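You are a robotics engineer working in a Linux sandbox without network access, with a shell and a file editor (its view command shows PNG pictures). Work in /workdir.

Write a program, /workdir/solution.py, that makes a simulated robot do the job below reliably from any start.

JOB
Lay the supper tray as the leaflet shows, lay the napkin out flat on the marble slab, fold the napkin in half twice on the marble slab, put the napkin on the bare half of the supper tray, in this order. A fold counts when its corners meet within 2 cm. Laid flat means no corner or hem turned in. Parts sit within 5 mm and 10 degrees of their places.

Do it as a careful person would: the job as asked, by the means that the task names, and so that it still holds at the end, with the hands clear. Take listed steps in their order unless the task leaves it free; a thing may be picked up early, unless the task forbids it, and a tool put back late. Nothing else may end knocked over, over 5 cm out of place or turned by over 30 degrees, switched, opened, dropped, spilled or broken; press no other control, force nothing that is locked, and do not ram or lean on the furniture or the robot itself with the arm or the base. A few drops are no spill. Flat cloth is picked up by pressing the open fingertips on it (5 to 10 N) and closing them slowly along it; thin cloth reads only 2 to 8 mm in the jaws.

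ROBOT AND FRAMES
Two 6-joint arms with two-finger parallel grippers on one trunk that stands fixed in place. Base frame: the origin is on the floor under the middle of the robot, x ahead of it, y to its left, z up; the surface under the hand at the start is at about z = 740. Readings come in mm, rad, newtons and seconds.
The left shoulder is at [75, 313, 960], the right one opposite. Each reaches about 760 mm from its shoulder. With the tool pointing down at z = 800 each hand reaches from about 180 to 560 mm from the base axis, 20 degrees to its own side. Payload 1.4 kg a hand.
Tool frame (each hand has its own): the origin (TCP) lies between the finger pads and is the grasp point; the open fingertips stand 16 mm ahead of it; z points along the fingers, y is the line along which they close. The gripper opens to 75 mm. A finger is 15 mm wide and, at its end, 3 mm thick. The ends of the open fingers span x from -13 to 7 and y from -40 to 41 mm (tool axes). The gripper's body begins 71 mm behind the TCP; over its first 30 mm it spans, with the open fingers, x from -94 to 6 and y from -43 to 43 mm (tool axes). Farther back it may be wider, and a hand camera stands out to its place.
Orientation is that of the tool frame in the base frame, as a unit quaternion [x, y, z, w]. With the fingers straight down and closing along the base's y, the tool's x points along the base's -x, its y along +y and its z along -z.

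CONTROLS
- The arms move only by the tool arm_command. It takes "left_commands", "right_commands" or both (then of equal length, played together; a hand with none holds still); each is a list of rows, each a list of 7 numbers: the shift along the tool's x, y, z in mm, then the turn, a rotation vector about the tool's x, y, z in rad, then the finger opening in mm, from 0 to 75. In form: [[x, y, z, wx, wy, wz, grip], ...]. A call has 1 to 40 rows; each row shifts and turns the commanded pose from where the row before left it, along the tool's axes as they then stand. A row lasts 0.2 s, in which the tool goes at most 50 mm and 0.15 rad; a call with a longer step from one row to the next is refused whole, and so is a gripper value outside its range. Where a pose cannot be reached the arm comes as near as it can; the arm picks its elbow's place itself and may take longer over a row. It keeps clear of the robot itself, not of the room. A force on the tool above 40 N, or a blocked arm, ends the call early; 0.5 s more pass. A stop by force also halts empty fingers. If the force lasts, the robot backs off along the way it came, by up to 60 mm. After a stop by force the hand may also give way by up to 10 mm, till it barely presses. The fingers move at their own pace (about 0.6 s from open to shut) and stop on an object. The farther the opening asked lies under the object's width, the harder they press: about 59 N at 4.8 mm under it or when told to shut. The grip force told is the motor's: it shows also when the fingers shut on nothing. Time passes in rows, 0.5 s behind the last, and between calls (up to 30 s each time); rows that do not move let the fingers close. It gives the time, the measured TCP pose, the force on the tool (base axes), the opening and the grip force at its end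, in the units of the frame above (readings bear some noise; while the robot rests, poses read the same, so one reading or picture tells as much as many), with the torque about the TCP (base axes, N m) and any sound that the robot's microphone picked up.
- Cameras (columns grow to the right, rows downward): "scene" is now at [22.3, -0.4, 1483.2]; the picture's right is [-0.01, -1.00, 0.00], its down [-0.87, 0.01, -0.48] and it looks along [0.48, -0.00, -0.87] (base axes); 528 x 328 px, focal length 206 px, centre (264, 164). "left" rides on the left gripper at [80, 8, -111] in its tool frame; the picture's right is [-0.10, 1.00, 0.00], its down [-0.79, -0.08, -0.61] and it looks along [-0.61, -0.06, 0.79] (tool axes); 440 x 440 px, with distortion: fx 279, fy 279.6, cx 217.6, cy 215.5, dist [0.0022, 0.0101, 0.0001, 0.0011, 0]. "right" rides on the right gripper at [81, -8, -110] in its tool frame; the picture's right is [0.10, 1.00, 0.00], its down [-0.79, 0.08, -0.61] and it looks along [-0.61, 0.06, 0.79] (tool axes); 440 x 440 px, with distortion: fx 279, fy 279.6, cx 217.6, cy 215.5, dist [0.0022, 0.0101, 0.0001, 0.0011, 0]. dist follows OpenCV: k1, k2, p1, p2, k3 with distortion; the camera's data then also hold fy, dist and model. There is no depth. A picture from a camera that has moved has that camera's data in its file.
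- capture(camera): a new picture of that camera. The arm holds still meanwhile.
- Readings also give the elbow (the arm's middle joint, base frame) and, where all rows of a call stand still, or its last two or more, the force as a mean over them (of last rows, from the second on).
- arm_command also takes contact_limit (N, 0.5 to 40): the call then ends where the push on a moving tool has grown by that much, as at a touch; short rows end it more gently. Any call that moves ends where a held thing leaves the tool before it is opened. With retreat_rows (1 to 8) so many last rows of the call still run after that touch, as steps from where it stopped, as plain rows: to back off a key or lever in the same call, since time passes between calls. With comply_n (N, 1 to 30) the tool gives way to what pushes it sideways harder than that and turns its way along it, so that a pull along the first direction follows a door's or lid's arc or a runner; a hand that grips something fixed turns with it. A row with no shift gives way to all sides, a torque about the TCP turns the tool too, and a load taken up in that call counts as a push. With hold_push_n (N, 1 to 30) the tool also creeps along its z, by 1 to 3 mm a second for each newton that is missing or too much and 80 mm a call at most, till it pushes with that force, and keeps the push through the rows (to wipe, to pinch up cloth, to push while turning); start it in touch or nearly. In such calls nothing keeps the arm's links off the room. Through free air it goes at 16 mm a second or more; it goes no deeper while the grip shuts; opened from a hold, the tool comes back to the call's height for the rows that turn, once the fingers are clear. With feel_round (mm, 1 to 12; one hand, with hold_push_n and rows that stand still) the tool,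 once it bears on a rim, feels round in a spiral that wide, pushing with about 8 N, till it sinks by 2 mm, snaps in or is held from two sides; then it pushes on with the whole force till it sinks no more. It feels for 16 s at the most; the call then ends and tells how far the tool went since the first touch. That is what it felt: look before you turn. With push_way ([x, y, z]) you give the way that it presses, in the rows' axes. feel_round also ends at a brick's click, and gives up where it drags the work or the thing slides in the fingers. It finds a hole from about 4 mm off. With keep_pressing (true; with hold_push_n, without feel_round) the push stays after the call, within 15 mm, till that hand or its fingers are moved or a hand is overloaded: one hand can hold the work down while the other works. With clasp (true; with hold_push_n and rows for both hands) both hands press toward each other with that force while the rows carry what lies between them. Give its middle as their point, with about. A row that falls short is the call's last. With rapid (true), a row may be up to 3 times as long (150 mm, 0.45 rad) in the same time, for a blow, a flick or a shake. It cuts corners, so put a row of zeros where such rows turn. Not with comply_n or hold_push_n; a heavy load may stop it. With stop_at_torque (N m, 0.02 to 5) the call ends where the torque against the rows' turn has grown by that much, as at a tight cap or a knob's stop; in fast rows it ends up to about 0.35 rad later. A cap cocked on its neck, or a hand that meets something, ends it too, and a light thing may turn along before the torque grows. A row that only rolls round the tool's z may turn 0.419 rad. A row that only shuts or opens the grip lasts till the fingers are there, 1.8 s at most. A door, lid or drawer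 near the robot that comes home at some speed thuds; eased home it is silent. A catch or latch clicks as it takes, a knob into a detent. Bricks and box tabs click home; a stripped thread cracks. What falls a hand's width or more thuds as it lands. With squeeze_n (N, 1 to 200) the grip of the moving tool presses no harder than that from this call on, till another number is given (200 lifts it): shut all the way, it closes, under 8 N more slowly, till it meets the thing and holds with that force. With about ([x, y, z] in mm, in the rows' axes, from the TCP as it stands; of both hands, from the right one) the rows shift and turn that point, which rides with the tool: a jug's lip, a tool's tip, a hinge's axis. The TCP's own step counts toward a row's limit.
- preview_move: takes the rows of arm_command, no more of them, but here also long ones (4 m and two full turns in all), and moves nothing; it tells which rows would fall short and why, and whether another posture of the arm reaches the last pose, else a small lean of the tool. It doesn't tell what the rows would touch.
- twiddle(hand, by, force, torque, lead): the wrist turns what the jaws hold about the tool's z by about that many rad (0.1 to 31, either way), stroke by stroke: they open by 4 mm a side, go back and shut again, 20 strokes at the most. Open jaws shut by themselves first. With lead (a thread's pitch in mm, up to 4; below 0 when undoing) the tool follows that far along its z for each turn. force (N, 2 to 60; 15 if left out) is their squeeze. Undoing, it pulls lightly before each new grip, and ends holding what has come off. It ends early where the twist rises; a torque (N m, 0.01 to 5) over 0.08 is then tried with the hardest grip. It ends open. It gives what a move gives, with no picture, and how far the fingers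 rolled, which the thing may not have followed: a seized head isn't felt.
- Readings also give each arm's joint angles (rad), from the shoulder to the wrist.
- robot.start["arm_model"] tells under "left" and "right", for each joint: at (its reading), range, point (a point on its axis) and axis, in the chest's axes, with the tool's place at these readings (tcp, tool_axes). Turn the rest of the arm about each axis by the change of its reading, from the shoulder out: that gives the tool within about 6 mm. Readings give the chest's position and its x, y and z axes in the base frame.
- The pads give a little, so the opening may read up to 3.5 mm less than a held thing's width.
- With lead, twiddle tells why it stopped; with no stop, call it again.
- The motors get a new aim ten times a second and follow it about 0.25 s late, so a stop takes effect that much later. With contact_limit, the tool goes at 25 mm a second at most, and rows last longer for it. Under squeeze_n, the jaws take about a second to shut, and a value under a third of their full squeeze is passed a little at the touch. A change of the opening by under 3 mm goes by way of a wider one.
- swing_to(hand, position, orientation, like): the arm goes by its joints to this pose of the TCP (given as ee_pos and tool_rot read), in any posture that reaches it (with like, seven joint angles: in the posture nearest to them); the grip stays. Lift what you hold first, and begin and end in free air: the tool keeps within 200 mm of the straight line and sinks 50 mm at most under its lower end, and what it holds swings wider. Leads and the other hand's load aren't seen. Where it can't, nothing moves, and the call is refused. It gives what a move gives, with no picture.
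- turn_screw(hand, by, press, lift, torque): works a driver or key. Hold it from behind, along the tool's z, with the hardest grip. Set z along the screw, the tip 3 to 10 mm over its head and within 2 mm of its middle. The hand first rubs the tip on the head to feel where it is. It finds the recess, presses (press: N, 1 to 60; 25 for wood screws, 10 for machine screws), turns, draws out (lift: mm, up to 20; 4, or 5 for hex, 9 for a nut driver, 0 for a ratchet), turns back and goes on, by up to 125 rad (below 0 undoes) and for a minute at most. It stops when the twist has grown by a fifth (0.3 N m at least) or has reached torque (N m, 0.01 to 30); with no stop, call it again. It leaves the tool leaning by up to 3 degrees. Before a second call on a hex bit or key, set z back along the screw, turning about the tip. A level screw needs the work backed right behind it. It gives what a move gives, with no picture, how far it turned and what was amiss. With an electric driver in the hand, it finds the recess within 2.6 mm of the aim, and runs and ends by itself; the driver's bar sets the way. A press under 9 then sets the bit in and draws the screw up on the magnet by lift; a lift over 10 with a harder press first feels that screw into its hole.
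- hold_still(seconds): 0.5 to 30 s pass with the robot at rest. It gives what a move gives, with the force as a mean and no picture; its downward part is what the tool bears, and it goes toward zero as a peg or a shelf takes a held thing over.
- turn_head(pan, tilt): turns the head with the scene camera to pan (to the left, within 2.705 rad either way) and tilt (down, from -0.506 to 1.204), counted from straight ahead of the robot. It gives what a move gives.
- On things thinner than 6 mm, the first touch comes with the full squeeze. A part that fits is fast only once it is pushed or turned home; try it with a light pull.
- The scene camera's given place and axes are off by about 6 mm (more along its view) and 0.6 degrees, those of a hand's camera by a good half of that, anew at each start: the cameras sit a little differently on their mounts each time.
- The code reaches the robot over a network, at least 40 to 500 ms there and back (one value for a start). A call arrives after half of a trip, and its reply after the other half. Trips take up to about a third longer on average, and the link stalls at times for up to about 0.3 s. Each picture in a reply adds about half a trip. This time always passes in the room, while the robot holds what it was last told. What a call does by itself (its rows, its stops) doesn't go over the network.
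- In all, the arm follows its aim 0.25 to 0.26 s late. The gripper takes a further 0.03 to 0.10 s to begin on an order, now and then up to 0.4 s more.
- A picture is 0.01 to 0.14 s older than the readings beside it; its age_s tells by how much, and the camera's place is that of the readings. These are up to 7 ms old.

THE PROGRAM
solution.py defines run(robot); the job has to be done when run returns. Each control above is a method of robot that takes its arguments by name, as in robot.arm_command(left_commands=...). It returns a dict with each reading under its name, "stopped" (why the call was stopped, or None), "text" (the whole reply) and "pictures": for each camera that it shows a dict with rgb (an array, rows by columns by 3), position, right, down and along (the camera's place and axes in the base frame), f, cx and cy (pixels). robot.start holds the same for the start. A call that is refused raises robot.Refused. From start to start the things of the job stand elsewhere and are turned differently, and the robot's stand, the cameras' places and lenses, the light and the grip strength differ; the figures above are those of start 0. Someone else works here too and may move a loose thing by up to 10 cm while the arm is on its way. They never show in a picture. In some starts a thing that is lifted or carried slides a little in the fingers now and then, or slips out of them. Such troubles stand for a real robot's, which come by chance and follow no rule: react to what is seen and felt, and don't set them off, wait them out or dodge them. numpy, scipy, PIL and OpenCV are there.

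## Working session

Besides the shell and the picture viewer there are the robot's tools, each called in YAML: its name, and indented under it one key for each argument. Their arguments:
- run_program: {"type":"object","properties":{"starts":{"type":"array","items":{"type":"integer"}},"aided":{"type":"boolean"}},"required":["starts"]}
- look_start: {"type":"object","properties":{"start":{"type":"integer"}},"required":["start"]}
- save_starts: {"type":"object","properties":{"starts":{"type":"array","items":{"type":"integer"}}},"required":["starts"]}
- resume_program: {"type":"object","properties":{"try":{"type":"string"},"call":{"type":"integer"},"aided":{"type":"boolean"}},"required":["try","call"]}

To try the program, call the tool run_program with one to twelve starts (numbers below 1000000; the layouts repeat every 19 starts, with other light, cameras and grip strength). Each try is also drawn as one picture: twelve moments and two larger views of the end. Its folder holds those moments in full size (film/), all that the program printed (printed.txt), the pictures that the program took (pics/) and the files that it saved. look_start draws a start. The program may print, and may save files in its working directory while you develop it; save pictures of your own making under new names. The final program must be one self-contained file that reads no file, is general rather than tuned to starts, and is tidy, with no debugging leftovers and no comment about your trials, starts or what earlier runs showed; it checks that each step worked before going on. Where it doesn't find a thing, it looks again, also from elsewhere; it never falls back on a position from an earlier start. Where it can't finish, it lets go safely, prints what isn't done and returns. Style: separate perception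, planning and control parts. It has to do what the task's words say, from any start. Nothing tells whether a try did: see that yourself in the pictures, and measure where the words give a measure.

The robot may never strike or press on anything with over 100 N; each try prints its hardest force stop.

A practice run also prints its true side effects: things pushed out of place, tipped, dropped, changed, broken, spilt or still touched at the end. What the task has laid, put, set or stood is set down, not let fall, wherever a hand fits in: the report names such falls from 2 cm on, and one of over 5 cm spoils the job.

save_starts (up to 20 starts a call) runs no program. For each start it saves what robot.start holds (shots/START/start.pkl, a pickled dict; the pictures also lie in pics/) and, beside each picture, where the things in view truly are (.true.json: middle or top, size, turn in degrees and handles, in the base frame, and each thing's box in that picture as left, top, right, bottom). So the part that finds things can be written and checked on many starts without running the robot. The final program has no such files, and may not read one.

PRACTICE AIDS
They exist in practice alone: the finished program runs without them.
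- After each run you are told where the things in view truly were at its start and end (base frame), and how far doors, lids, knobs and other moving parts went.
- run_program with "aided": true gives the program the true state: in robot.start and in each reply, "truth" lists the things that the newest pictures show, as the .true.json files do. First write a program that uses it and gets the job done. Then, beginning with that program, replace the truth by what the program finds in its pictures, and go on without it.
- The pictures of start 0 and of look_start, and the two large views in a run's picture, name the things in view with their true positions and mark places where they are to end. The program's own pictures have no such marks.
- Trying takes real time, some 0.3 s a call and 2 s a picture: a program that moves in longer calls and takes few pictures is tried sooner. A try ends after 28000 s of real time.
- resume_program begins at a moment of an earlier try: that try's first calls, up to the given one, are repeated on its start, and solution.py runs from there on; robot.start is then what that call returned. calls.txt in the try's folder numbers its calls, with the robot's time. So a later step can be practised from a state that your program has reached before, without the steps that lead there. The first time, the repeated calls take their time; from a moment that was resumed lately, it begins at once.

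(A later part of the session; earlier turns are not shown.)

View /workdir/tmp/a.png

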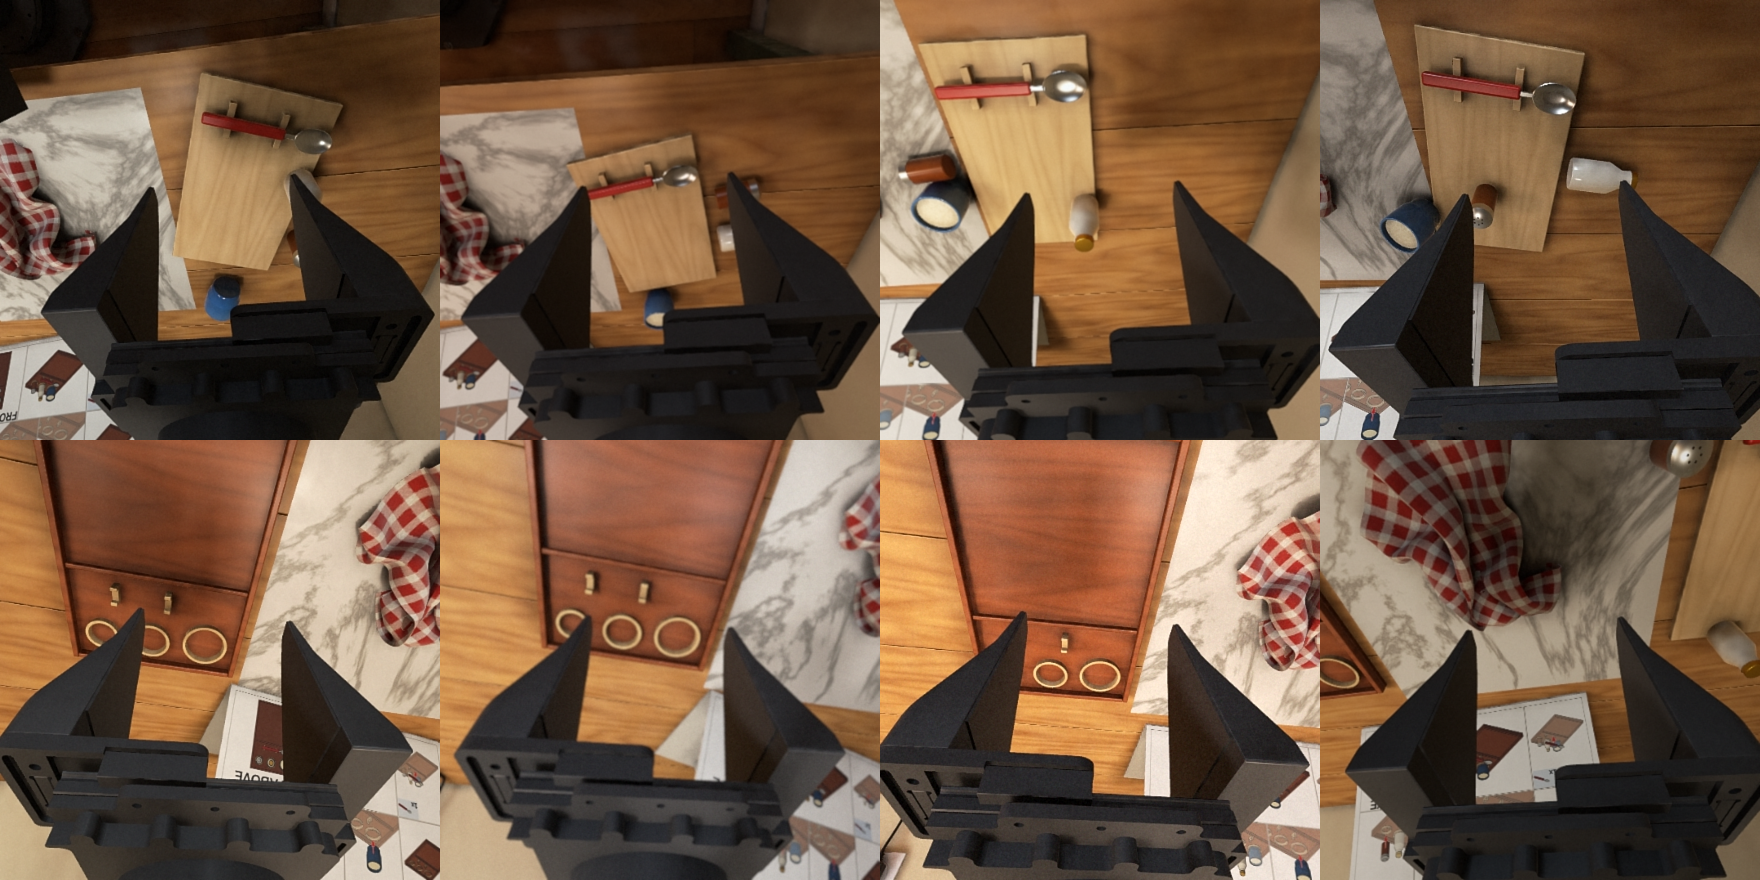

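```bash
cd /workdir && mkdir -p dev && cat > dev/kin0.py <<'E'
import numpy as np, pickle
from scipy.spatial.transform import Rotation as Rot
np.set_printoptions(precision=2,suppress=True,linewidth=150)
IDX=[0,1,3,4,5,6]
class Arm:
    def __init__(s,start,side):
        m=start['arm_model'][side]
        C=np.array(start['chest axes']).T; c=np.array(start['chest position'])
        s.at=np.array(m['at'])[IDX]; s.rng=np.array(m['range'])[IDX]
        s.pt=np.array(m['point'])[IDX]@C.T+c; s.ax=np.array(m['axis'])[IDX]@C.T
        s.ax/=np.linalg.norm(s.ax,axis=1)[:,None]
        s.tcp=C@np.array(m['tcp'])+c; s.R=C@np.array(m['tool_axes']).T
    def fk(s,q,full=False):
        R=np.eye(3);t=np.zeros(3);P=[];A=[]
        for i in range(6):
            P.append(R@s.pt[i]+t);A.append(R@s.ax[i])
            Ri=Rot.from_rotvec(s.ax[i]*(q[i]-s.at[i])).as_matrix()
            t=R@(s.pt[i]-Ri@s.pt[i])+t; R=R@Ri
        if full: return R@s.tcp+t,R@s.R,np.array(P),np.array(A)
        return R@s.tcp+t,R@s.R
    def ik(s,p,R,q):
        q=np.array(q,float)
        for it in range(60):
            pp,RR,P,A=s.fk(q,True)
            e=np.r_[p-pp,200*Rot.from_matrix(R@RR.T).as_rotvec()]
            if np.linalg.norm(e)<0.2:break
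            J=np.vstack([np.cross(A,pp-P).T,200*A.T])
            d=np.linalg.solve(J.T@J+100*np.eye(6),J.T@e)
            d*=min(1,0.4/np.abs(d).max())
            q=np.clip(q+d,s.rng[:,0],s.rng[:,1])
        return q,np.linalg.norm(e)
if __name__=='__main__':
    for st in range(19):
        d=pickle.load(open(f'shots/{st}/start.pkl','rb'))
        o=''
        for side in('left','right'):
            p=d['pictures'][side]; R=Rot.from_quat(d[side+'_tool_rot']).as_matrix()
            o+=str(R.T@(p['position']-d[side+'_ee_pos']))+str(R.T@p['along'])
        print(st,o,d['chest position'])
    d=pickle.load(open(f'shots/0/start.pkl','rb'))
    for side in ('left','right'):
        a=Arm(d,side)
        print(a.fk([0,0,np.pi/2,0,np.pi/2,0],True))
        print(a.fk([0,0,np.pi/2,np.pi/2,np.pi/2,0],True)[:3])
    a=Arm(d,'left')
    for z in (745,800,850,900,950,1000,1100):
        o=f'z{z} '
        for tilt in (-30,-15,0,15,30,45,60,90):
            R=Rot.from_euler('y',180-tilt,degrees=True).as_matrix()
            ok=[r for r in range(60,800,10) if a.ik(np.array([60+r,300,z]),R,[0,.6,1.5,1,1.57,0])[1]<1]
            o+=f' t{tilt}:{ok[0]}-{ok[-1]}' if ok else f' t{tilt}:-'
        print(o)
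E
python3 dev/kin0.py
```

```text
0 [  79.89    8.19 -110.02][-0.61 -0.06  0.79][  80.14   -7.05 -110.6 ][-0.61  0.06  0.79] [0.1, -0.1, 959.9]
1 [  80.94    9.15 -109.75][-0.61 -0.06  0.79][  80.47   -6.44 -110.6 ][-0.61  0.06  0.79] [0.0, -0.2, 960.0]
2 [  79.72    7.33 -109.58][-0.61 -0.06  0.79][  79.31   -8.74 -110.95][-0.61  0.06  0.79] [0.2, -0.1, 960.2]
3 [  80.21    8.9  -109.67][-0.61 -0.06  0.79][  80.13   -6.62 -111.02][-0.61  0.06  0.79] [0.1, 0.0, 960.0]
4 [  79.34    7.64 -109.5 ][-0.61 -0.06  0.79][  78.41   -7.48 -110.8 ][-0.61  0.06  0.79] [0.0, 0.0, 960.1]
5 [  80.89    6.79 -109.74][-0.61 -0.06  0.79][  81.31   -9.92 -110.78][-0.61  0.06  0.79] [0.0, 0.0, 960.0]
6 [  81.37    7.31 -109.35][-0.61 -0.06  0.79][  81.22   -9.23 -110.83][-0.61  0.06  0.79] [-0.0, 0.1, 960.0]
7 [  81.81    7.12 -109.22][-0.61 -0.06  0.79][  81.72   -8.84 -110.67][-0.61  0.06  0.79] [0.0, -0.0, 960.0]
8 [  80.81    7.33 -109.86][-0.61 -0.06  0.79][  81.02   -9.12 -110.92][-0.61  0.06  0.79] [-0.1, -0.1, 960.1]
9 [  80.23    8.72 -109.91][-0.61 -0.06  0.79][  80.15   -6.72 -110.96][-0.61  0.06  0.79] [0.0, 0.0, 959.9]
10 [  80.79    7.47 -110.09][-0.61 -0.06  0.79][  81.34   -8.62 -110.91][-0.61  0.06  0.79] [-0.0, 0.1, 959.9]
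11 [  81.29    7.   -109.49][-0.61 -0.06  0.79][  81.79   -9.08 -110.75][-0.61  0.06  0.79] [0.1, -0.1, 960.0]
12 [  79.73    7.72 -109.68][-0.61 -0.06  0.79][  79.06   -7.71 -110.85][-0.61  0.06  0.79] [0.0, 0.1, 959.8]
13 [  79.85    8.92 -109.77][-0.61 -0.06  0.79][  79.88   -6.71 -110.98][-0.61  0.06  0.79] [0.1, -0.0, 960.0]
14 [  81.08    8.33 -109.68][-0.61 -0.06  0.79][  82.49   -6.96 -110.36][-0.61  0.06  0.79] [-0.0, 0.0, 960.1]
15 [  79.84    6.97 -110.31][-0.61 -0.06  0.79][  80.05   -9.06 -110.91][-0.61  0.06  0.79] [0.0, -0.1, 960.0]
16 [  81.47    7.41 -109.36][-0.61 -0.06  0.79][  81.77   -8.76 -110.98][-0.61  0.06  0.79] [0.0, 0.0, 959.9]
17 [  80.3     6.67 -109.66][-0.61 -0.06  0.79][  80.16   -9.03 -111.25][-0.61  0.06  0.79] [0.1, -0.0, 960.2]
18 [  79.85    8.9  -109.26][-0.61 -0.06  0.79][  79.81   -6.27 -110.96][-0.61  0.06  0.79] [-0.1, 0.0, 960.1]
(array([ 565.24,  300.2 , 1240.  ]), array([[ 0., -0.,  1.],
       [ 0.,  1.,  0.],
       [-1.,  0.,  0.]]), array([[  59.98,  299.92,  919.  ],
       [  79.98,  299.94,  959.9 ],
       [  79.98,  299.92, 1223.89],
       [ 324.94,  300.06, 1283.96],
       [ 398.93,  300.09, 1323.48],
       [ 434.24,  300.05, 1283.99]]), array([[ 0.,  0., -1.],
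       [-0.,  1.,  0.],
       [-0.,  1.,  0.],
       [-0.,  1.,  0.],
       [-0., -0.,  1.],
       [-1., -0., -0.]]))
(array([ 280.98,  300.05, 1043.65]), array([[-1., -0.,  0.],
       [-0.,  1.,  0.],
       [-0.,  0., -1.]]), array([[  59.98,  299.92,  919.  ],
       [  79.98,  299.94,  959.9 ],
       [  79.98,  299.92, 1223.89],
       [ 324.94,  300.06, 1283.96],
       [ 364.46,  300.07, 1209.96],
       [ 324.97,  300.  , 1174.65]]))
(array([ 565.55, -299.94, 1239.92]), array([[-0., -0.,  1.],
       [-0.,  1.,  0.],
       [-1., -0., -0.]]), array([[  60.22, -300.08,  919.  ],
       [  80.25, -300.06,  959.9 ],
       [  80.24, -300.03, 1223.88],
       [ 325.2 , -299.97, 1283.92],
       [ 399.29, -299.93, 1323.44],
       [ 434.51, -299.95, 1283.91]]), array([[ 0.,  0.,  1.],
       [-0.,  1.,  0.],
       [-0.,  1.,  0.],
       [-0.,  1.,  0.],
       [-0., -0., -1.],
       [ 1.,  0., -0.]]))
(array([ 281.2 , -300.04, 1043.56]), array([[-1., -0., -0.],
       [-0.,  1., -0.],
       [ 0., -0., -1.]]), array([[  60.22, -300.08,  919.  ],
       [  80.25, -300.06,  959.9 ],
       [  80.24, -300.03, 1223.88],
       [ 325.2 , -299.97, 1283.92],
       [ 364.72, -299.94, 1209.83],
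       [ 325.19, -299.99, 1174.61]]))
z745  t-30:60-360 t-15:60-430 t0:60-490 t15:120-550 t30:190-610 t45:250-670 t60:330-720 t90:590-740
z800  t-30:60-340 t-15:60-420 t0:60-480 t15:60-550 t30:150-610 t45:240-670 t60:300-720 t90:560-760
z850  t-30:60-310 t-15:60-400 t0:60-470 t15:60-530 t30:70-600 t45:140-660 t60:280-720 t90:530-770
z900  t-30:60-260 t-15:60-360 t0:60-450 t15:60-520 t30:60-590 t45:110-650 t60:180-710 t90:470-770
z950  t-30:60-170 t-15:60-300 t0:60-410 t15:60-500 t30:60-570 t45:70-630 t60:160-700 t90:340-770
z1000  t-30:- t-15:- t0:90-350 t15:70-460 t30:60-540 t45:60-610 t60:110-680 t90:240-770
z1100  t-30:- t-15:- t0:- t15:- t30:120-460 t45:70-540 t60:60-620 t90:180-740
```

```bash
cd /workdir && cat > solution.py <<'E'
import numpy as np, pickle, time, os
from scipy.spatial.transform import Rotation as Rot
def ori(yaw,tilt):
    return (Rot.from_euler('z',yaw,degrees=True)*Rot.from_euler('y',180-tilt,degrees=True))
def run(robot):
    log=[]
    t0=time.time()
    def show(tag,r):
        log.append((tag,r))
        print(tag,round(time.time()-t0,1),r.get('time_s'),r.get('left_ee_pos'),r.get('left_tool_rot'),r.get('left_wrist_force'),r.get('stopped'),list(r.get('pictures',{})))
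    show('start',robot.start)
    r=robot.arm_command(left_commands=[[0,0,0,0,0,0,75]]*2); show('zero',r); print(r['text'])
    for i in range(2):
        r=robot.arm_command(left_commands=[[0,0,0,0,0,0,75]]*2); show('zero',r)
    r=robot.arm_command(left_commands=[[-20,0,0,0,0,0,75]]*4); show('fwd80',r)
    for i in range(3):
        r=robot.arm_command(left_commands=[[0,0,0,0,0,0,75]]*2); show('zero',r)
    for i in range(5):
        r=robot.arm_command(left_commands=[[0,0,-2,0,0,0,75]]); show('up2',r)
    for i in range(5):
        r=robot.arm_command(left_commands=[[0,0,2,0,0,0,75]]); show('dn2',r)
    for i in range(5):
        r=robot.arm_command(left_commands=[[0,2,0,0,0,0,75]]); show('y2',r)
    for i in range(5):
        r=robot.arm_command(left_commands=[[0,-2,0,0,0,0,75]]); show('y-2',r)
    r=robot.arm_command(left_commands=[[20,0,0,0,0,0,75]]*4); show('back80',r)
    r=robot.preview_move(left_commands=[[-400,0,0,0,0,0,75]]); print(r)
    r=robot.capture(camera='left'); show('cap',r); print(r['text'])
    for p,yaw,tilt,g in [((300,300,1020),0,0,75),((260,180,1020),-30,0,0),((260,180,1100),-30,20,0),((420,160,940),0,45,0)]:
        r=robot.swing_to(hand='left',position=list(p),orientation=list(ori(yaw,tilt).as_quat())); show('swing',r)
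        r=robot.arm_command(left_commands=[[0,0,0,0,0,0,g]]); show('grip',r)
        r=robot.capture(camera='left'); show('cap',r)
    r=robot.capture(camera='scene'); show('cap',r)
    pickle.dump(log,open('log.pkl','wb'))
E
```

```text
(no output)
```

run_program:
  starts: [0]
  aided: true

```text
start 0: the program ran to its end; ended at 38 s after 43 calls; force stops 0; side effects: none; picture: runs/003_start0/film.png
truly, at the start (base frame, mm): pudding cup middle [442.0, 354.0, 767.0], turned -177.0 degrees; cream bottle middle [333.0, 588.0, 780.0], turned 135.0 degrees; cinnamon shaker middle [347.0, 428.0, 779.0], turned 28.0 degrees; pudding spoon middle [240.0, 473.0, 765.0], turned -90.0 degrees; napkin middle [332.0, 163.0, 758.0], its own corners [[353.0, 241.0, 741.0], [363.0, 116.0, 741.0], [297.0, 61.0, 741.0], [220.0, 209.0, 741.0]], 32% lying open; marble slab top [365.0, 180.0, 740.0], turned -90.0 degrees; bare half of the supper tray top [286.0, -150.0, 748.0], turned -90.0 degrees; supper tray middle [350.0, -150.0, 752.0], turned -90.0 degrees; serving board middle [335.0, 470.0, 750.0], turned -90.0 degrees; supper tray leaflet middle [678.0, 159.0, 873.0], turned -100.0 degrees
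truly, at the end (base frame, mm): pudding cup middle [442.0, 354.0, 767.0], turned -177.0 degrees; cream bottle middle [333.0, 588.0, 780.0], turned 135.0 degrees; cinnamon shaker middle [347.0, 428.0, 779.0], turned 28.0 degrees; pudding spoon middle [240.0, 473.0, 765.0], turned -90.0 degrees; napkin middle [332.0, 163.0, 758.0], its own corners [[353.0, 241.0, 741.0], [363.0, 116.0, 741.0], [297.0, 61.0, 741.0], [220.0, 209.0, 741.0]], 32% lying open; marble slab top [365.0, 180.0, 740.0], turned -90.0 degrees; bare half of the supper tray top [286.0, -150.0, 748.0], turned -90.0 degrees; supper tray middle [350.0, -150.0, 752.0], turned -90.0 degrees; supper tray leaflet middle [678.0, 159.0, 873.0], turned -100.0 degrees; serving board middle [335.0, 470.0, 750.0], turned -90.0 degrees
4.0, 767.0], 'size': [56.0, 56.0, 55.0], 'yaw': -177.0, 'tilt': 0, 'foot_top_z': [740.0, 795.0]}, {'name': 'cream bottle', 'centre': [333.0, 588.0, 780.0], 'size': [38.0, 38.0, 80.0], 'yaw': 135.0, 'tilt': 0, 'foot_top_z': [740.0, 820.0]}, {'name': 'cinnamon shaker', 'centre': [347.0, 428.0, 779.0], 'size': [31.0, 31.0, 58.0], 'yaw': 28.0, 'tilt': 0, 'foot_top_z': [750.0, 808.0]}, {'name': 'pudding spoon', 'centre': [240.0, 473.0, 765.0], 'size': [149.0, 29.0, 11.0], 'yaw': -90.0, 'tilt': 0, 'foot_top_z': [760.0, 771.0]}, {'name': 'napkin', 'centre': [332.0, 163.0, 758.0], 'corners': [[205.0, 209.0, 741.0], [257.0, 74.0, 741.0], [419.0, 150.0, 761.0], [409.0, 241.0, 741.0]], 'top_z': 800.0, 'own_corners': [[353.0, 241.0, 741.0], [363.0, 116.0, 741.0], [297.0, 61.0, 741.0], [220.0, 209.0, 741.0]], 'lies_open': 0.32}, {'name': 'marble slab', 'top': [365.0, 180.0, 740.0], 'size': [400.0, 400.0], 'yaw': -90.0}, {'name': 'bare half of the supper tray', 'top': [286.0, -150.0, 748.0], 'size':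 [210.0, 192.0], 'yaw': -90.0}, {'name': 'supper tray', 'centre': [350.0, -150.0, 752.0], 'size': [230.0, 340.0, 24.0], 'yaw': -90.0, 'tilt': 0, 'foot_top_z': [740.0, 764.0]}, {'name': 'serving board', 'centre': [335.0, 470.0, 750.0], 'size': [160.0, 270.0, 20.0], 'yaw': -90.0, 'tilt': 0, 'foot_top_z': [740.0, 760.0]}, {'name': 'supper tray leaflet', 'centre': [678.0, 159.0, 873.0], 'size': [420.0, 193.0, 265.0], 'yaw': -100.0, 'tilt': 0, 'foot_top_z': [740.0, 1005.0]}], 'pictures': {}}
cap 24.9 None None None None None ['left']
taken
swing 25.9 29.0 [303.7, 302.4, 1010.2] [0.023, 1.0, 0.0, -0.004] [0.7, -0.6, -1.8] None []
grip 26.8 29.9 [302.0, 300.3, 1010.7] [0.007, 1.0, 0.0, -0.008] [-0.1, 0.5, -2.0] None []
cap 27.5 None None None None None ['left']
swing 28.5 31.4 [264.4, 177.3, 1013.0] [0.265, 0.964, -0.003, -0.006] [0.5, -1.2, -1.5] None []
grip 29.6 32.6 [263.4, 177.6, 1014.5] [0.264, 0.965, -0.003, -0.005] [2.2, -0.4, -1.4] None []
cap 31.7 None None None None None ['left']
swing 32.7 33.9 [262.6, 177.6, 1101.7] [0.26, 0.947, -0.057, 0.181] [-1.3, 2.1, -2.0] None []
grip 33.5 34.8 [261.7, 178.2, 1101.2] [0.26, 0.947, -0.055, 0.178] [-1.1, 1.2, -1.4] None []
cap 35.2 None None None None None ['left']
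swing 36.8 36.4 [404.5, 160.9, 936.0] [0.028, 0.937, 0.005, 0.347] [0.1, -0.9, 1.8] None []
grip 37.8 37.2 [417.7, 156.5, 944.1] [0.014, 0.926, -0.005, 0.378] [0.8, -0.7, 3.1] None []
cap 40.1 None None None None None ['left']
cap 40.7 None None None None None ['scene']
```

```bash
cd /workdir; ls runs/003_start0 runs/003_start0/*/; cut -c1-330 runs/003_start0/printed.txt | head -52
```

```text
runs/003_start0:
calls.txt
film
film.png
log.pkl
pics
printed.txt
solution.py

runs/003_start0/film/:
00_0s.png
01_6s.png
02_6s.png
03_12s.png
04_17s.png
05_22s.png
06_22s.png
07_27s.png
08_33s.png
09_38s.png
10_38s.png
11_38s.png

runs/003_start0/pics/:
000_left.json
000_left.png
000_right.json
000_right.png
000_scene.json
000_scene.png
035_left.json
035_left.png
038_left.json
038_left.png
042_left.json
042_left.png
045_left.json
045_left.png
048_left.json
048_left.png
049_scene.json
049_scene.png
start 0.0 0.0 [239.2, 494.5, 984.6] [-0.007, 1.0, 0.004, -0.009] [1.0, -0.4, 0.4] None ['scene', 'right', 'left']
zero 0.7 1.0 [239.3, 494.4, 984.6] [-0.007, 1.0, 0.004, -0.009] [-0.3, -0.3, 0.4] None []
time_s: 1.0
left_ee_pos: [239.3, 494.4, 984.6]
left_tool_rot: [-0.007, 1.0, 0.004, -0.009]
left_wrist_force: [-0.3, -0.3, 0.4]
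left_mean force: [-0.09, 0.48, -0.18]
left_wrist_torque: [0.02, -0.03, -0.03]
left_opening: 75.0
left_grasp_force: 0.0
left_joint angles: [-0.707, 0.099, 0.0, 1.707, 1.344, 1.59, -0.693]
left_elbow: [94.9, 329.9, 1223.1]
right_ee_pos: [322.7, -86.9, 956.2]
right_tool_rot: [-0.01, 1.0, 0.002, 0.007]
right_wrist_force: [-0.3, 0.0, -0.4]
right_mean force: [-0.29, 0.04, -0.03]
right_wrist_torque: [0.01, -0.02, 0.0]
right_opening: 75.0
right_grasp_force: 0.0
right_joint angles: [0.611, 0.384, 0.0, 1.457, 1.288, 1.576, 0.592]
right_elbow: [157.0, -232.1, 1205.0]
left joints allow a turn about the tool's z of: [1.396, -2.967]
chest position: [0.1, -0.1, 959.9]
chest axes: [[1.0, 0.0, 0.0], [0.0, 1.0, 0.0], [0.0, 0.0, 1.0]]
head pan, tilt: [-0.005, 1.065]
zero 1.5 2.1 [239.3, 494.4, 984.6] [-0.007, 1.0, 0.004, -0.009] [0.4, 0.8, 0.0] None []
zero 3.7 3.1 [239.3, 494.4, 984.6] [-0.007, 1.0, 0.004, -0.009] [-0.3, -0.7, 0.5] None []
fwd80 4.8 4.7 [318.6, 499.3, 984.1] [0.0, 1.0, 0.01, 0.002] [-4.5, -1.6, -3.0] None []
zero 5.6 5.8 [317.4, 497.9, 984.7] [-0.004, 1.0, 0.009, -0.001] [-5.9, -1.8, -2.6] None []
zero 6.7 6.9 [317.5, 497.9, 984.7] [-0.004, 1.0, 0.009, -0.001] [-5.2, -2.2, -2.8] None []
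zero 7.5 8.0 [317.6, 497.9, 984.8] [-0.004, 1.0, 0.009, -0.001] [-5.7, -2.6, -2.8] None []
up2 8.1 8.9 [318.0, 498.3, 986.7] [-0.005, 1.0, 0.009, 0.0] [-5.9, -2.3, -3.0] None []
up2 8.8 9.8 [317.5, 497.7, 988.5] [-0.005, 1.0, 0.009, -0.001] [-5.3, -3.0, -3.3] None []
up2 9.4 10.7 [317.3, 497.5, 989.9] [-0.005, 1.0, 0.009, -0.001] [-5.0, -2.7, -2.6] None []
up2 10.2 11.5 [317.4, 497.6, 991.4] [-0.005, 1.0, 0.009, -0.001] [-5.0, -1.2, -3.2] None []
up2 11.2 12.5 [317.3, 497.1, 992.7] [-0.005, 1.0, 0.008, -0.001] [-5.0, -2.2, -2.5] None []
dn2 11.8 13.4 [317.7, 497.7, 993.2] [-0.005, 1.0, 0.009, 0.0] [-4.7, -2.1, -3.1] None []
dn2 12.4 14.3 [318.0, 497.5, 993.1] [-0.005, 1.0, 0.009, 0.0] [-2.2, -0.3, 0.4] None []
dn2 13.0 15.1 [318.3, 497.1, 993.1] [-0.005, 1.0, 0.009, 0.0] [-2.1, -0.3, -0.2] None []
dn2 13.8 16.0 [318.3, 497.2, 993.0] [-0.005, 1.0, 0.009, 0.0] [-0.3, 0.9, 1.7] None []
dn2 14.6 16.9 [318.1, 497.0, 992.7] [-0.005, 1.0, 0.009, 0.0] [0.3, 1.1, 2.9] None []
y2 15.8 17.8 [317.5, 497.2, 992.2] [-0.005, 1.0, 0.008, -0.002] [-1.0, -0.9, 1.9] None []
y2 16.6 18.7 [317.1, 497.7, 991.7] [-0.006, 1.0, 0.008, -0.002] [-1.0, -0.8, 1.0] None []
y2 17.2 19.6 [317.1, 498.3, 990.1] [-0.007, 1.0, 0.006, -0.004] [-2.3, -2.0, -1.4] None []
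y2 17.9 20.5 [316.7, 498.4, 988.6] [-0.007, 1.0, 0.005, -0.006] [-2.0, -2.2, -0.6] None []
y2 18.7 21.4 [316.4, 499.3, 988.1] [-0.008, 1.0, 0.004, -0.008] [-4.1, -4.1, -0.4] None []
y-2 19.6 22.3 [316.4, 499.3, 988.1] [-0.008, 1.0, 0.004, -0.007] [-2.4, -0.9, -0.5] None []
y-2 20.3 23.2 [316.8, 499.0, 988.0] [-0.008, 1.0, 0.004, -0.007] [-2.5, -1.0, -0.4] None []
y-2 21.0 24.0 [317.1, 498.3, 988.0] [-0.006, 1.0, 0.004, -0.007] [1.2, -0.8, 0.9] None []
y-2 21.6 24.9 [317.4, 497.9, 988.0] [-0.006, 1.0, 0.004, -0.007] [0.9, 1.8, 0.4] None []
y-2 22.4 25.8 [317.9, 497.1, 987.6] [-0.005, 1.0, 0.004, -0.008] [1.3, 1.4, 2.4] None []
back80 23.8 27.2 [238.6, 490.6, 984.0] [-0.015, 1.0, -0.005, -0.021] [4.2, 2.5, 1.8] None []
```

```bash
cd /workdir && cat > mont.py <<'E'
#!/usr/bin/env python3
import sys,cv2,numpy as np,os
# usage: mont.py cols scale files...
cols=int(sys.argv[1]);sc=float(sys.argv[2]);ims=[]
for f in sys.argv[3:]:
    im=cv2.imread(f); im=cv2.resize(im,None,fx=sc,fy=sc,interpolation=cv2.INTER_AREA if sc<1 else cv2.INTER_CUBIC)
    cv2.putText(im,os.path.basename(f)[:-4],(3,im.shape[0]-5),0,0.45,(0,255,0),1); ims.append(im)
h=max(i.shape[0] for i in ims);w=max(i.shape[1] for i in ims)
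out=np.zeros((h*((len(ims)+cols-1)//cols),w*min(cols,len(ims)),3),np.uint8)
for k,i in enumerate(ims): out[k//cols*h:k//cols*h+i.shape[0],k%cols*w:k%cols*w+i.shape[1]]=i
cv2.imwrite('/workdir/tmp/a.png',out)
E
chmod +x mont.py; ./mont.py 2 1.4 runs/003_start0/pics/0{38,42,45,48}_left.png; sed -n 53p runs/003_start0/printed.txt | cut -c1-700
```

```text
{'stopped': None, 'text': 'left hand would fall short: row 1 (row 1: joint 4 at its end (1 is at the shoulder); short by 249.0 mm and 0.0 rad; no clear posture reaches the last pose from here)', 'left hand would fall short': 'row 1 (row 1: joint 4 at its end (1 is at the shoulder); short by 249.0 mm and 0.0 rad; no clear posture reaches the last pose from here)', 'truth': [{'name': 'pudding cup', 'centre': [442.0, 354.0, 767.0], 'size': [56.0, 56.0, 55.0], 'yaw': -177.0, 'tilt': 0, 'foot_top_z': [740.0, 795.0]}, {'name': 'cream bottle', 'centre': [333.0, 588.0, 780.0], 'size': [38.0, 38.0, 80.0], 'yaw': 135.0, 'tilt': 0, 'foot_top_z': [740.0, 820.0]}, {'name': 'cinnamon shaker', 'centre': [3
```

View /workdir/tmp/a.png

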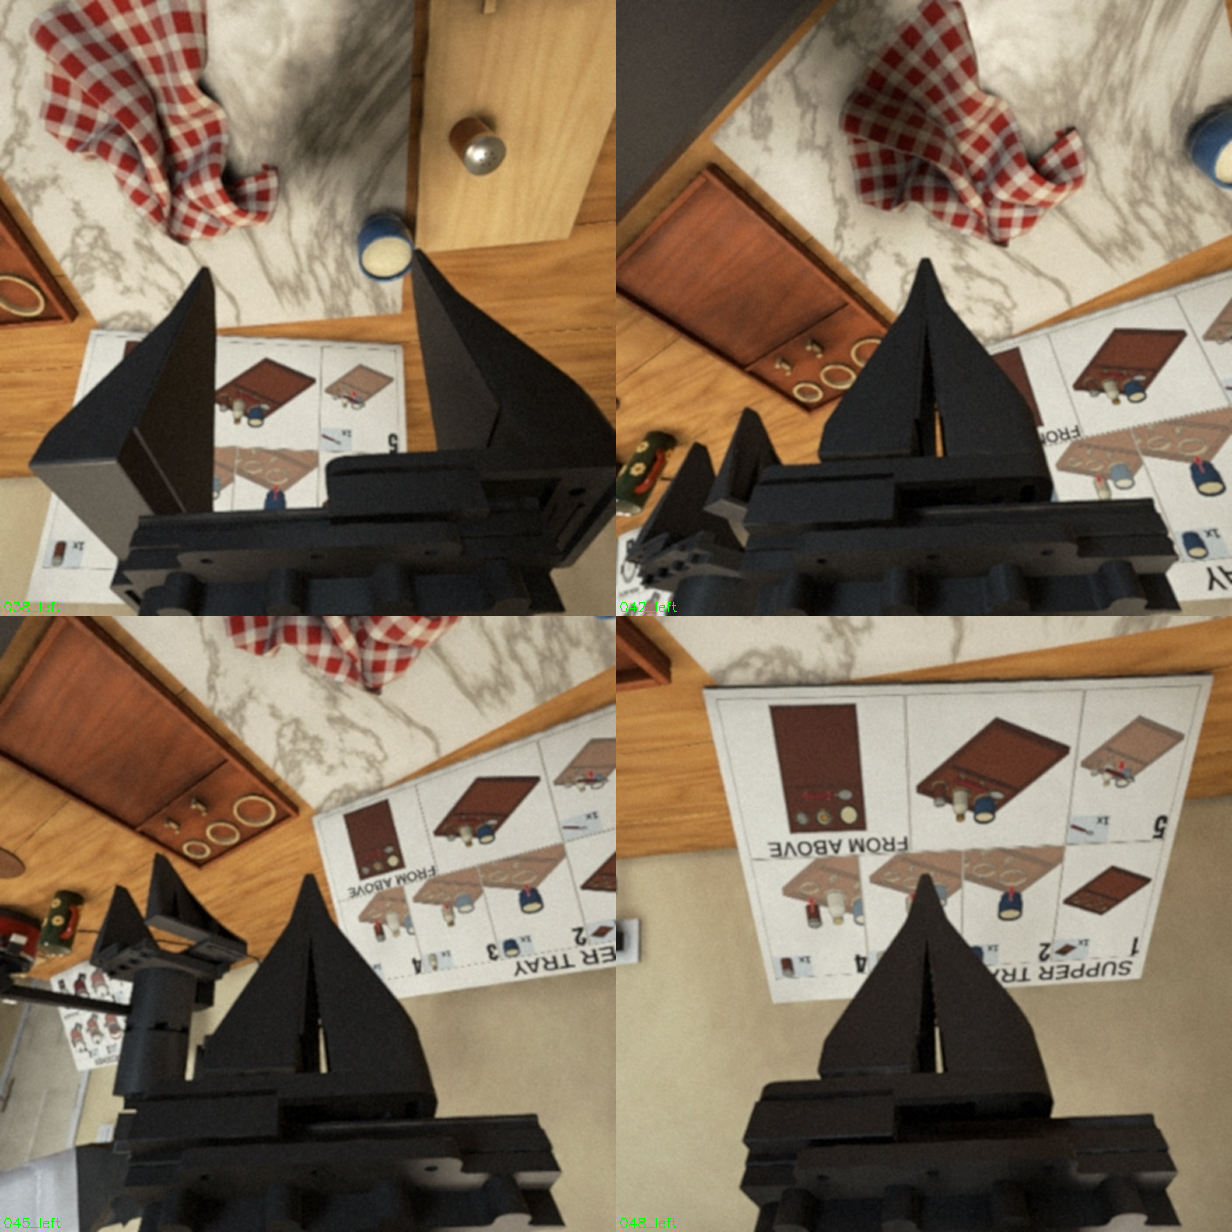

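```bash
cd /workdir && python3 -c "
import pickle,sys
sys.path.insert(0,'dev')
from kin0 import *
L=pickle.load(open('runs/003_start0/log.pkl','rb'))
print(L[-2][1]['truth'][0], L[-2][1].keys())
a=Arm(L[0][1],'left')
for t,r in L[-15:]:
    if 'left_joint angles' in r:
        q=np.array(r['left_joint angles'])[IDX]
        p,R=a.fk(q)
        print(t,r['left_joint angles'],p-r['left_ee_pos'],np.degrees((Rot.from_matrix(R)*Rot.from_quat(r['left_tool_rot']).inv()).as_rotvec()))
print(L[-4][1]['text'][-600:])
"; cat runs/003_start0/calls.txt | tail -8
```

```text
{'name': 'pudding cup', 'centre': [442.0, 354.0, 767.0], 'size': [56.0, 56.0, 55.0], 'yaw': -177.0, 'tilt': 0, 'foot_top_z': [740.0, 795.0]} dict_keys(['stopped', 'text', 'taken', 'truth', 'pictures'])
back80 [-0.702, 0.117, 0.0, 1.695, 1.368, 1.59, -0.67] [-0.32  0.25 -0.35] [ 0.04 -0.01  0.12]
swing [0.0, 0.072, 0.0, 1.632, 1.447, 1.571, -0.047] [-0.13 -0.24  0.12] [ 0.    0.07 -0.03]
grip [0.002, 0.072, 0.0, 1.632, 1.454, 1.571, -0.012] [-0.15 -0.16 -0.05] [0.01 0.02 0.02]
swing [0.534, 0.054, 0.0, 1.641, 1.457, 1.562, -0.002] [ 0.08  0.26 -0.07] [0.02 0.01 0.06]
grip [0.536, 0.049, 0.0, 1.641, 1.459, 1.562, 0.002] [ 0.1  -0.22 -0.39] [-0.04 -0.03  0.03]
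swing [0.532, -0.199, 0.0, 1.504, 1.456, 1.555, -0.002] [ 0.27  0.11 -0.14] [ 0.02  0.04 -0.04]
grip [0.536, -0.199, 0.0, 1.504, 1.461, 1.559, 0.002] [-0.1  -0.27  0.11] [-0.03 -0.05  0.  ]
swing [0.478, -0.01, 0.0, 2.121, 0.375, 1.864, 0.316] [-0.02  0.16 -0.07] [-0.03 -0.02 -0.09]
grip [0.476, -0.009, 0.0, 2.121, 0.309, 1.88, 0.33] [ 0.18  0.8  -0.29] [0.07 0.11 0.14]
e: [0.03, 0.18, -0.06]
left_opening: 0.0
left_grasp_force: 39.8
left_joint angles: [0.478, -0.01, 0.0, 2.121, 0.375, 1.864, 0.316]
left_elbow: [75.1, 292.0, 1224.0]
right_ee_pos: [322.7, -86.9, 956.2]
right_tool_rot: [-0.01, 1.0, 0.002, 0.007]
right_wrist_force: [-0.3, 0.5, -0.8]
right_wrist_torque: [-0.05, 0.01, -0.01]
right_opening: 75.0
right_grasp_force: 0.1
right_joint angles: [0.611, 0.384, 0.0, 1.457, 1.288, 1.576, 0.592]
right_elbow: [157.0, -232.1, 1205.0]
chest position: [0.1, -0.1, 959.9]
chest axes: [[1.0, 0.0, 0.0], [0.0, 1.0, 0.0], [0.0, 0.0, 1.0]]
head pan, tilt: [-0.005, 1.065]
36 32.8 s capture
37 33.9 s swing_to
38 34.8 s arm_command
39 35.0 s capture
40 36.4 s swing_to
41 37.2 s arm_command
42 37.4 s capture
43 37.7 s capture
```

View /workdir/runs/003_start0/film.png

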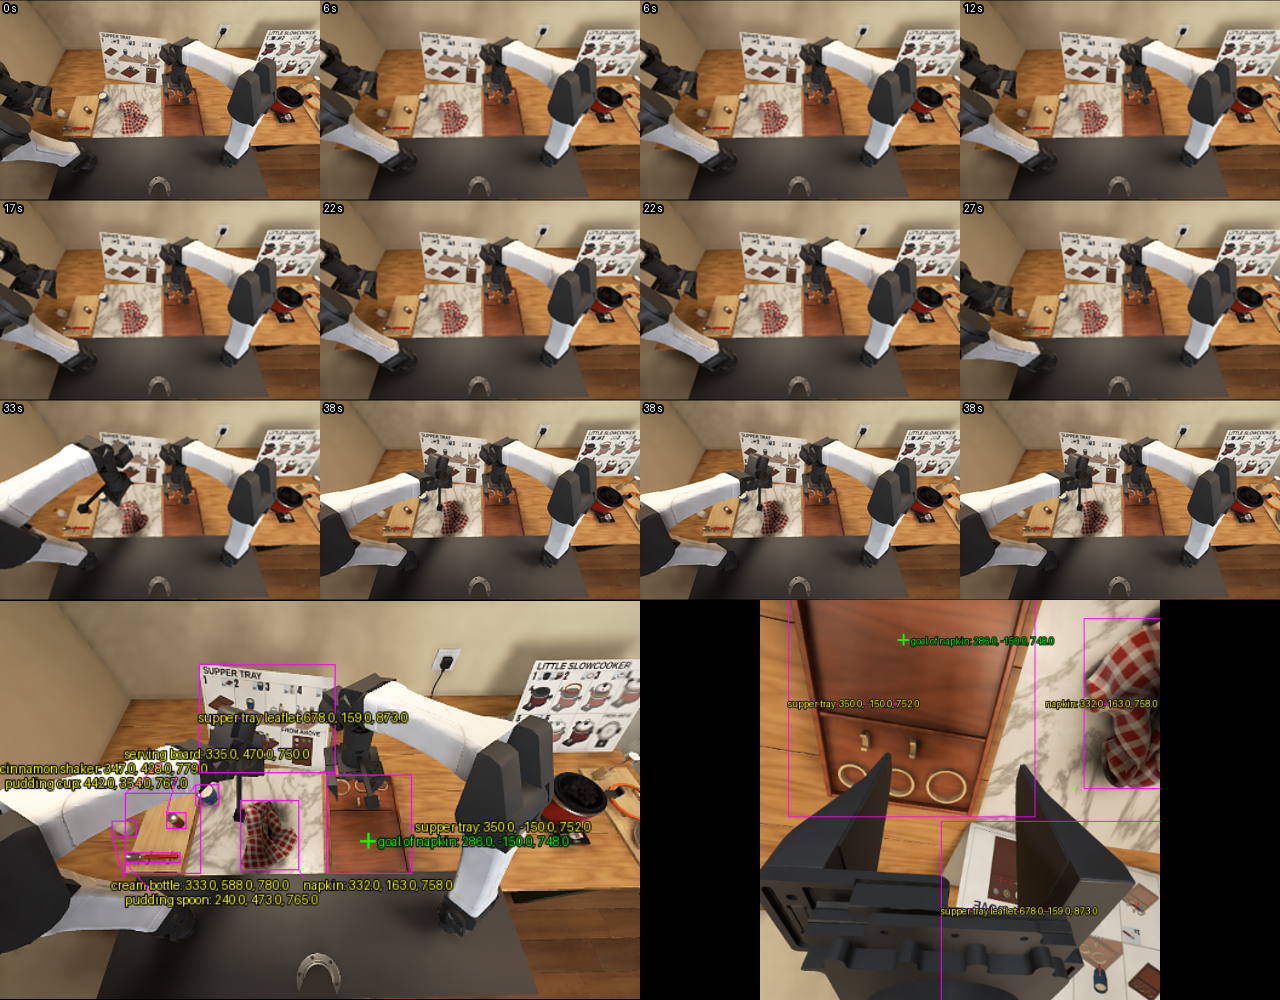

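```bash
cd /workdir && df -h . | tail -1 && cat > dev/p0_geometry.py <<'E'
import cv2
import numpy as np
from scipy import ndimage
from scipy.optimize import least_squares
from scipy.spatial.transform import Rotation

TABLE_Z = 740.0
JOINTS = [0, 1, 3, 4, 5, 6]          # the third of the seven readings is no joint
UP = np.array([0.0, 0.0, 1.0])


def unit(v):
    v = np.asarray(v, float)
    return v / max(np.linalg.norm(v), 1e-9)


def turn(vector):
    """Rotation matrix of a rotation vector."""
    return cv2.Rodrigues(np.asarray(vector, float).reshape(3, 1))[0]


def turn_vector(matrix):
    return Rotation.from_matrix(matrix).as_rotvec()


def wrap(angle, period=2 * np.pi):
    return (angle + period / 2) % period - period / 2


def heading(v):
    return float(np.arctan2(v[1], v[0]))


def way(angle):
    return np.array([np.cos(angle), np.sin(angle), 0.0])


def at_height(point, z):
    return np.array([point[0], point[1], z], float)


def tool_axes(yaw, tilt=0.0):
    """Fingers down, the hand's back toward the heading yaw, tips swung that way by tilt."""
    return turn([0, 0, yaw]) @ turn([0, np.pi - tilt, 0])


class Kinematics:
    """One arm's joints, from the model that the robot gives."""

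    MARGIN = 0.09

    def __init__(self, start, side):
        model = start["arm_model"][side]
        chest, origin = np.array(start["chest axes"]).T, np.array(start["chest position"])
        self.at = np.array(model["at"])[JOINTS]
        limits = np.array(model["range"])[JOINTS]
        self.low, self.high = limits[:, 0] + self.MARGIN, limits[:, 1] - self.MARGIN
        self.points = np.array(model["point"])[JOINTS] @ chest.T + origin
        self.axes = np.array([unit(chest @ a) for a in np.array(model["axis"])[JOINTS]])
        self.tcp = chest @ model["tcp"] + origin
        self.tool = turn(turn_vector(chest @ np.array(model["tool_axes"]).T))
        self.base = self.points[0]

    def chain(self, q):
        """Tool place and axes, and each joint's point and axis."""
        rot, shift, points, axes = np.eye(3), np.zeros(3), [], []
        for point, axis, angle in zip(self.points, self.axes, q - self.at):
            points.append(rot @ point + shift)
            axes.append(rot @ axis)
            step = turn(axis * angle)
            shift = rot @ (point - step @ point) + shift
            rot = rot @ step
        return rot @ self.tcp + shift, rot @ self.tool, np.array(points), np.array(axes)

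    def pose(self, q):
        return self.chain(q)[:2]

    def bearing(self, point):
        return heading(np.asarray(point)[:2] - self.base[:2])

    def solve(self, place, axes, q=None):
        """Joint angles that reach a pose, or None."""
        if q is None:
            q = np.array([self.bearing(place) * np.sign(self.axes[0][2]), 0.5, 1.5, 1.0, 1.57, 0.0])
        last = np.inf
        for _ in range(40):
            p, rot, points, joint_axes = self.chain(q)
            error = np.r_[place - p, 200 * cv2.Rodrigues(axes @ rot.T)[0].ravel()]
            size = np.linalg.norm(error)
            if size < 0.05:
                return q
            if abs(last - size) < 1e-3 * size:
                break
            last = size
            jac = np.vstack([np.cross(joint_axes, p - points).T, 200 * joint_axes.T])
            step = np.linalg.solve(jac.T @ jac + 30 * np.eye(6), jac.T @ error)
            q = np.clip(q + step * min(1.0, 0.6 / np.abs(step).max()), self.low, self.high)
        return None
E
cat > dev/devlog.py <<'E'


# ---- development wrapper
import pickle as _pk, time as _tm, traceback as _tb
class _Logged:
    def __init__(s, robot):
        s._r = robot; s.log = []; s.Refused = robot.Refused
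        s.start = robot.start; s._add('start', {}, robot.start); s.truth = robot.start.get('truth')
    def _add(s, name, kw, r):
        d = dict(r); d.pop('text', None) if not r.get('stopped') else None
        d['pictures'] = {c: dict(p, rgb=cv2.imencode('.png', np.ascontiguousarray(p['rgb']))[1]) for c, p in r.get('pictures', {}).items()}
        s.log.append((name, kw, d))
        if r.get('truth'): s.truth = r['truth']
    def note(s, name, **kw):
        s.log.append(('note:' + name, kw, {}))
    def calls(s):
        return sum(1 for l in s.log if not l[0].startswith('note') and l[0] != 'start')
    def __getattr__(s, name):
        def call(**kw):
            r = getattr(s._r, name)(**kw); s._add(name, kw, r); return r
        return call
_run = run
def run(robot):
    np.set_printoptions(precision=1, suppress=True, linewidth=170)
    w = _Logged(robot); t = _tm.time(); globals()['DEV'] = w
    try: _run(w)
    except Exception: print(_tb.format_exc())
    finally:
        _pk.dump(w.log, open('log.pkl', 'wb')); print('real time', round(_tm.time() - t), 'cpu', round(_tm.process_time()))
E
cat > dev/x_cal.py <<'E'

class Hand:
    def __init__(s,robot,side):
        s.r=robot;s.side=side;s.k=Kinematics(robot.start,side);s.grip=75
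    def swing(s,p,R):
        r=s.r.swing_to(hand=s.side,position=list(map(float,p)),orientation=list(Rotation.from_matrix(R).as_quat()))
        s.p=np.array(p,float);s.R=R;s.q=s.k.solve(s.p,R);return r
    def play(s,qs,**kw):
        rows=[]
        for q in qs:
            p,R=s.k.pose(q)
            rows.append([*map(float,s.R.T@(p-s.p)),*map(float,turn_vector(s.R.T@R)),s.grip]); s.p,s.R,s.q=p,R,q
        return s.r.arm_command(**{s.side+'_commands':rows},**kw)
    def line(s,p,R,v=35):
        w=turn_vector(s.R.T@R); n=int(max(np.linalg.norm(p-s.p)/v,np.linalg.norm(w)/0.12))+1
        q=s.q;qs=[]
        for i in range(1,n+1):
            q1=s.k.solve(s.p+(p-s.p)*i/n,s.R@turn(w*i/n),q)
            if q1 is None: return None
            q=q1;qs.append(q)
        return qs
def run(robot):
    T={t['name']:t for t in robot.start['truth']}
    tray=np.array(T['supper tray']['centre']); slab=tray+[15,330,0]
    H={s:Hand(robot,s) for s in('left','right')}
    H['right'].swing([280,-330,980],tool_axes(0)); H['left'].swing([280,400,980],tool_axes(0))
    rng=np.random.default_rng(int(robot.start['left_ee_pos'][0]*10))
    for side,N in(('left',30),('right',18)):
        h=H[side];n=0
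        while n<N:
            tgt=at_height(slab,740)+([rng.uniform(-150,180),rng.uniform(-170,230),0] if side=='left' else [rng.uniform(-120,180),rng.uniform(-330,-100),0])
            yaw=h.k.bearing(tgt)+rng.uniform(-1.7,1.7)*(n%2);tilt=rng.uniform(-.4,.5)
            R=tool_axes(yaw,tilt); d=R@unit([-.36,0,.93]); z=rng.uniform(850,1000)
            camz=z-(R@[-80,0,110])[2]; cam=tgt+d*(camz-740)/d[2]; p=cam+R@[-80,0,110]
            if p[0]>slab[0]+130 or p[0]<200: continue
            if h.k.solve(p,R) is None: continue
            qs=h.line(p,R)
            if qs is None: continue
            h.grip=[0,0,0,75,0,40][n%6]
            r=h.play(qs+[qs[-1]]*2); n+=1
            robot.note('cmd',side=side,q=h.q)
            print(side,np.degrees(np.array(r[side+'_joint angles'])[JOINTS]-h.q),np.array(r[side+'_ee_pos'])-h.p,r['stopped'])
            robot.capture(camera=side)
        h.swing([280,400 if side=='left' else -330,980],tool_axes(0))
    robot.capture(camera='scene')
E
cat dev/p0_geometry.py dev/x_cal.py dev/devlog.py > solution.py
```

```text
/dev/vda        252G  1.4G   80G   2% /
```

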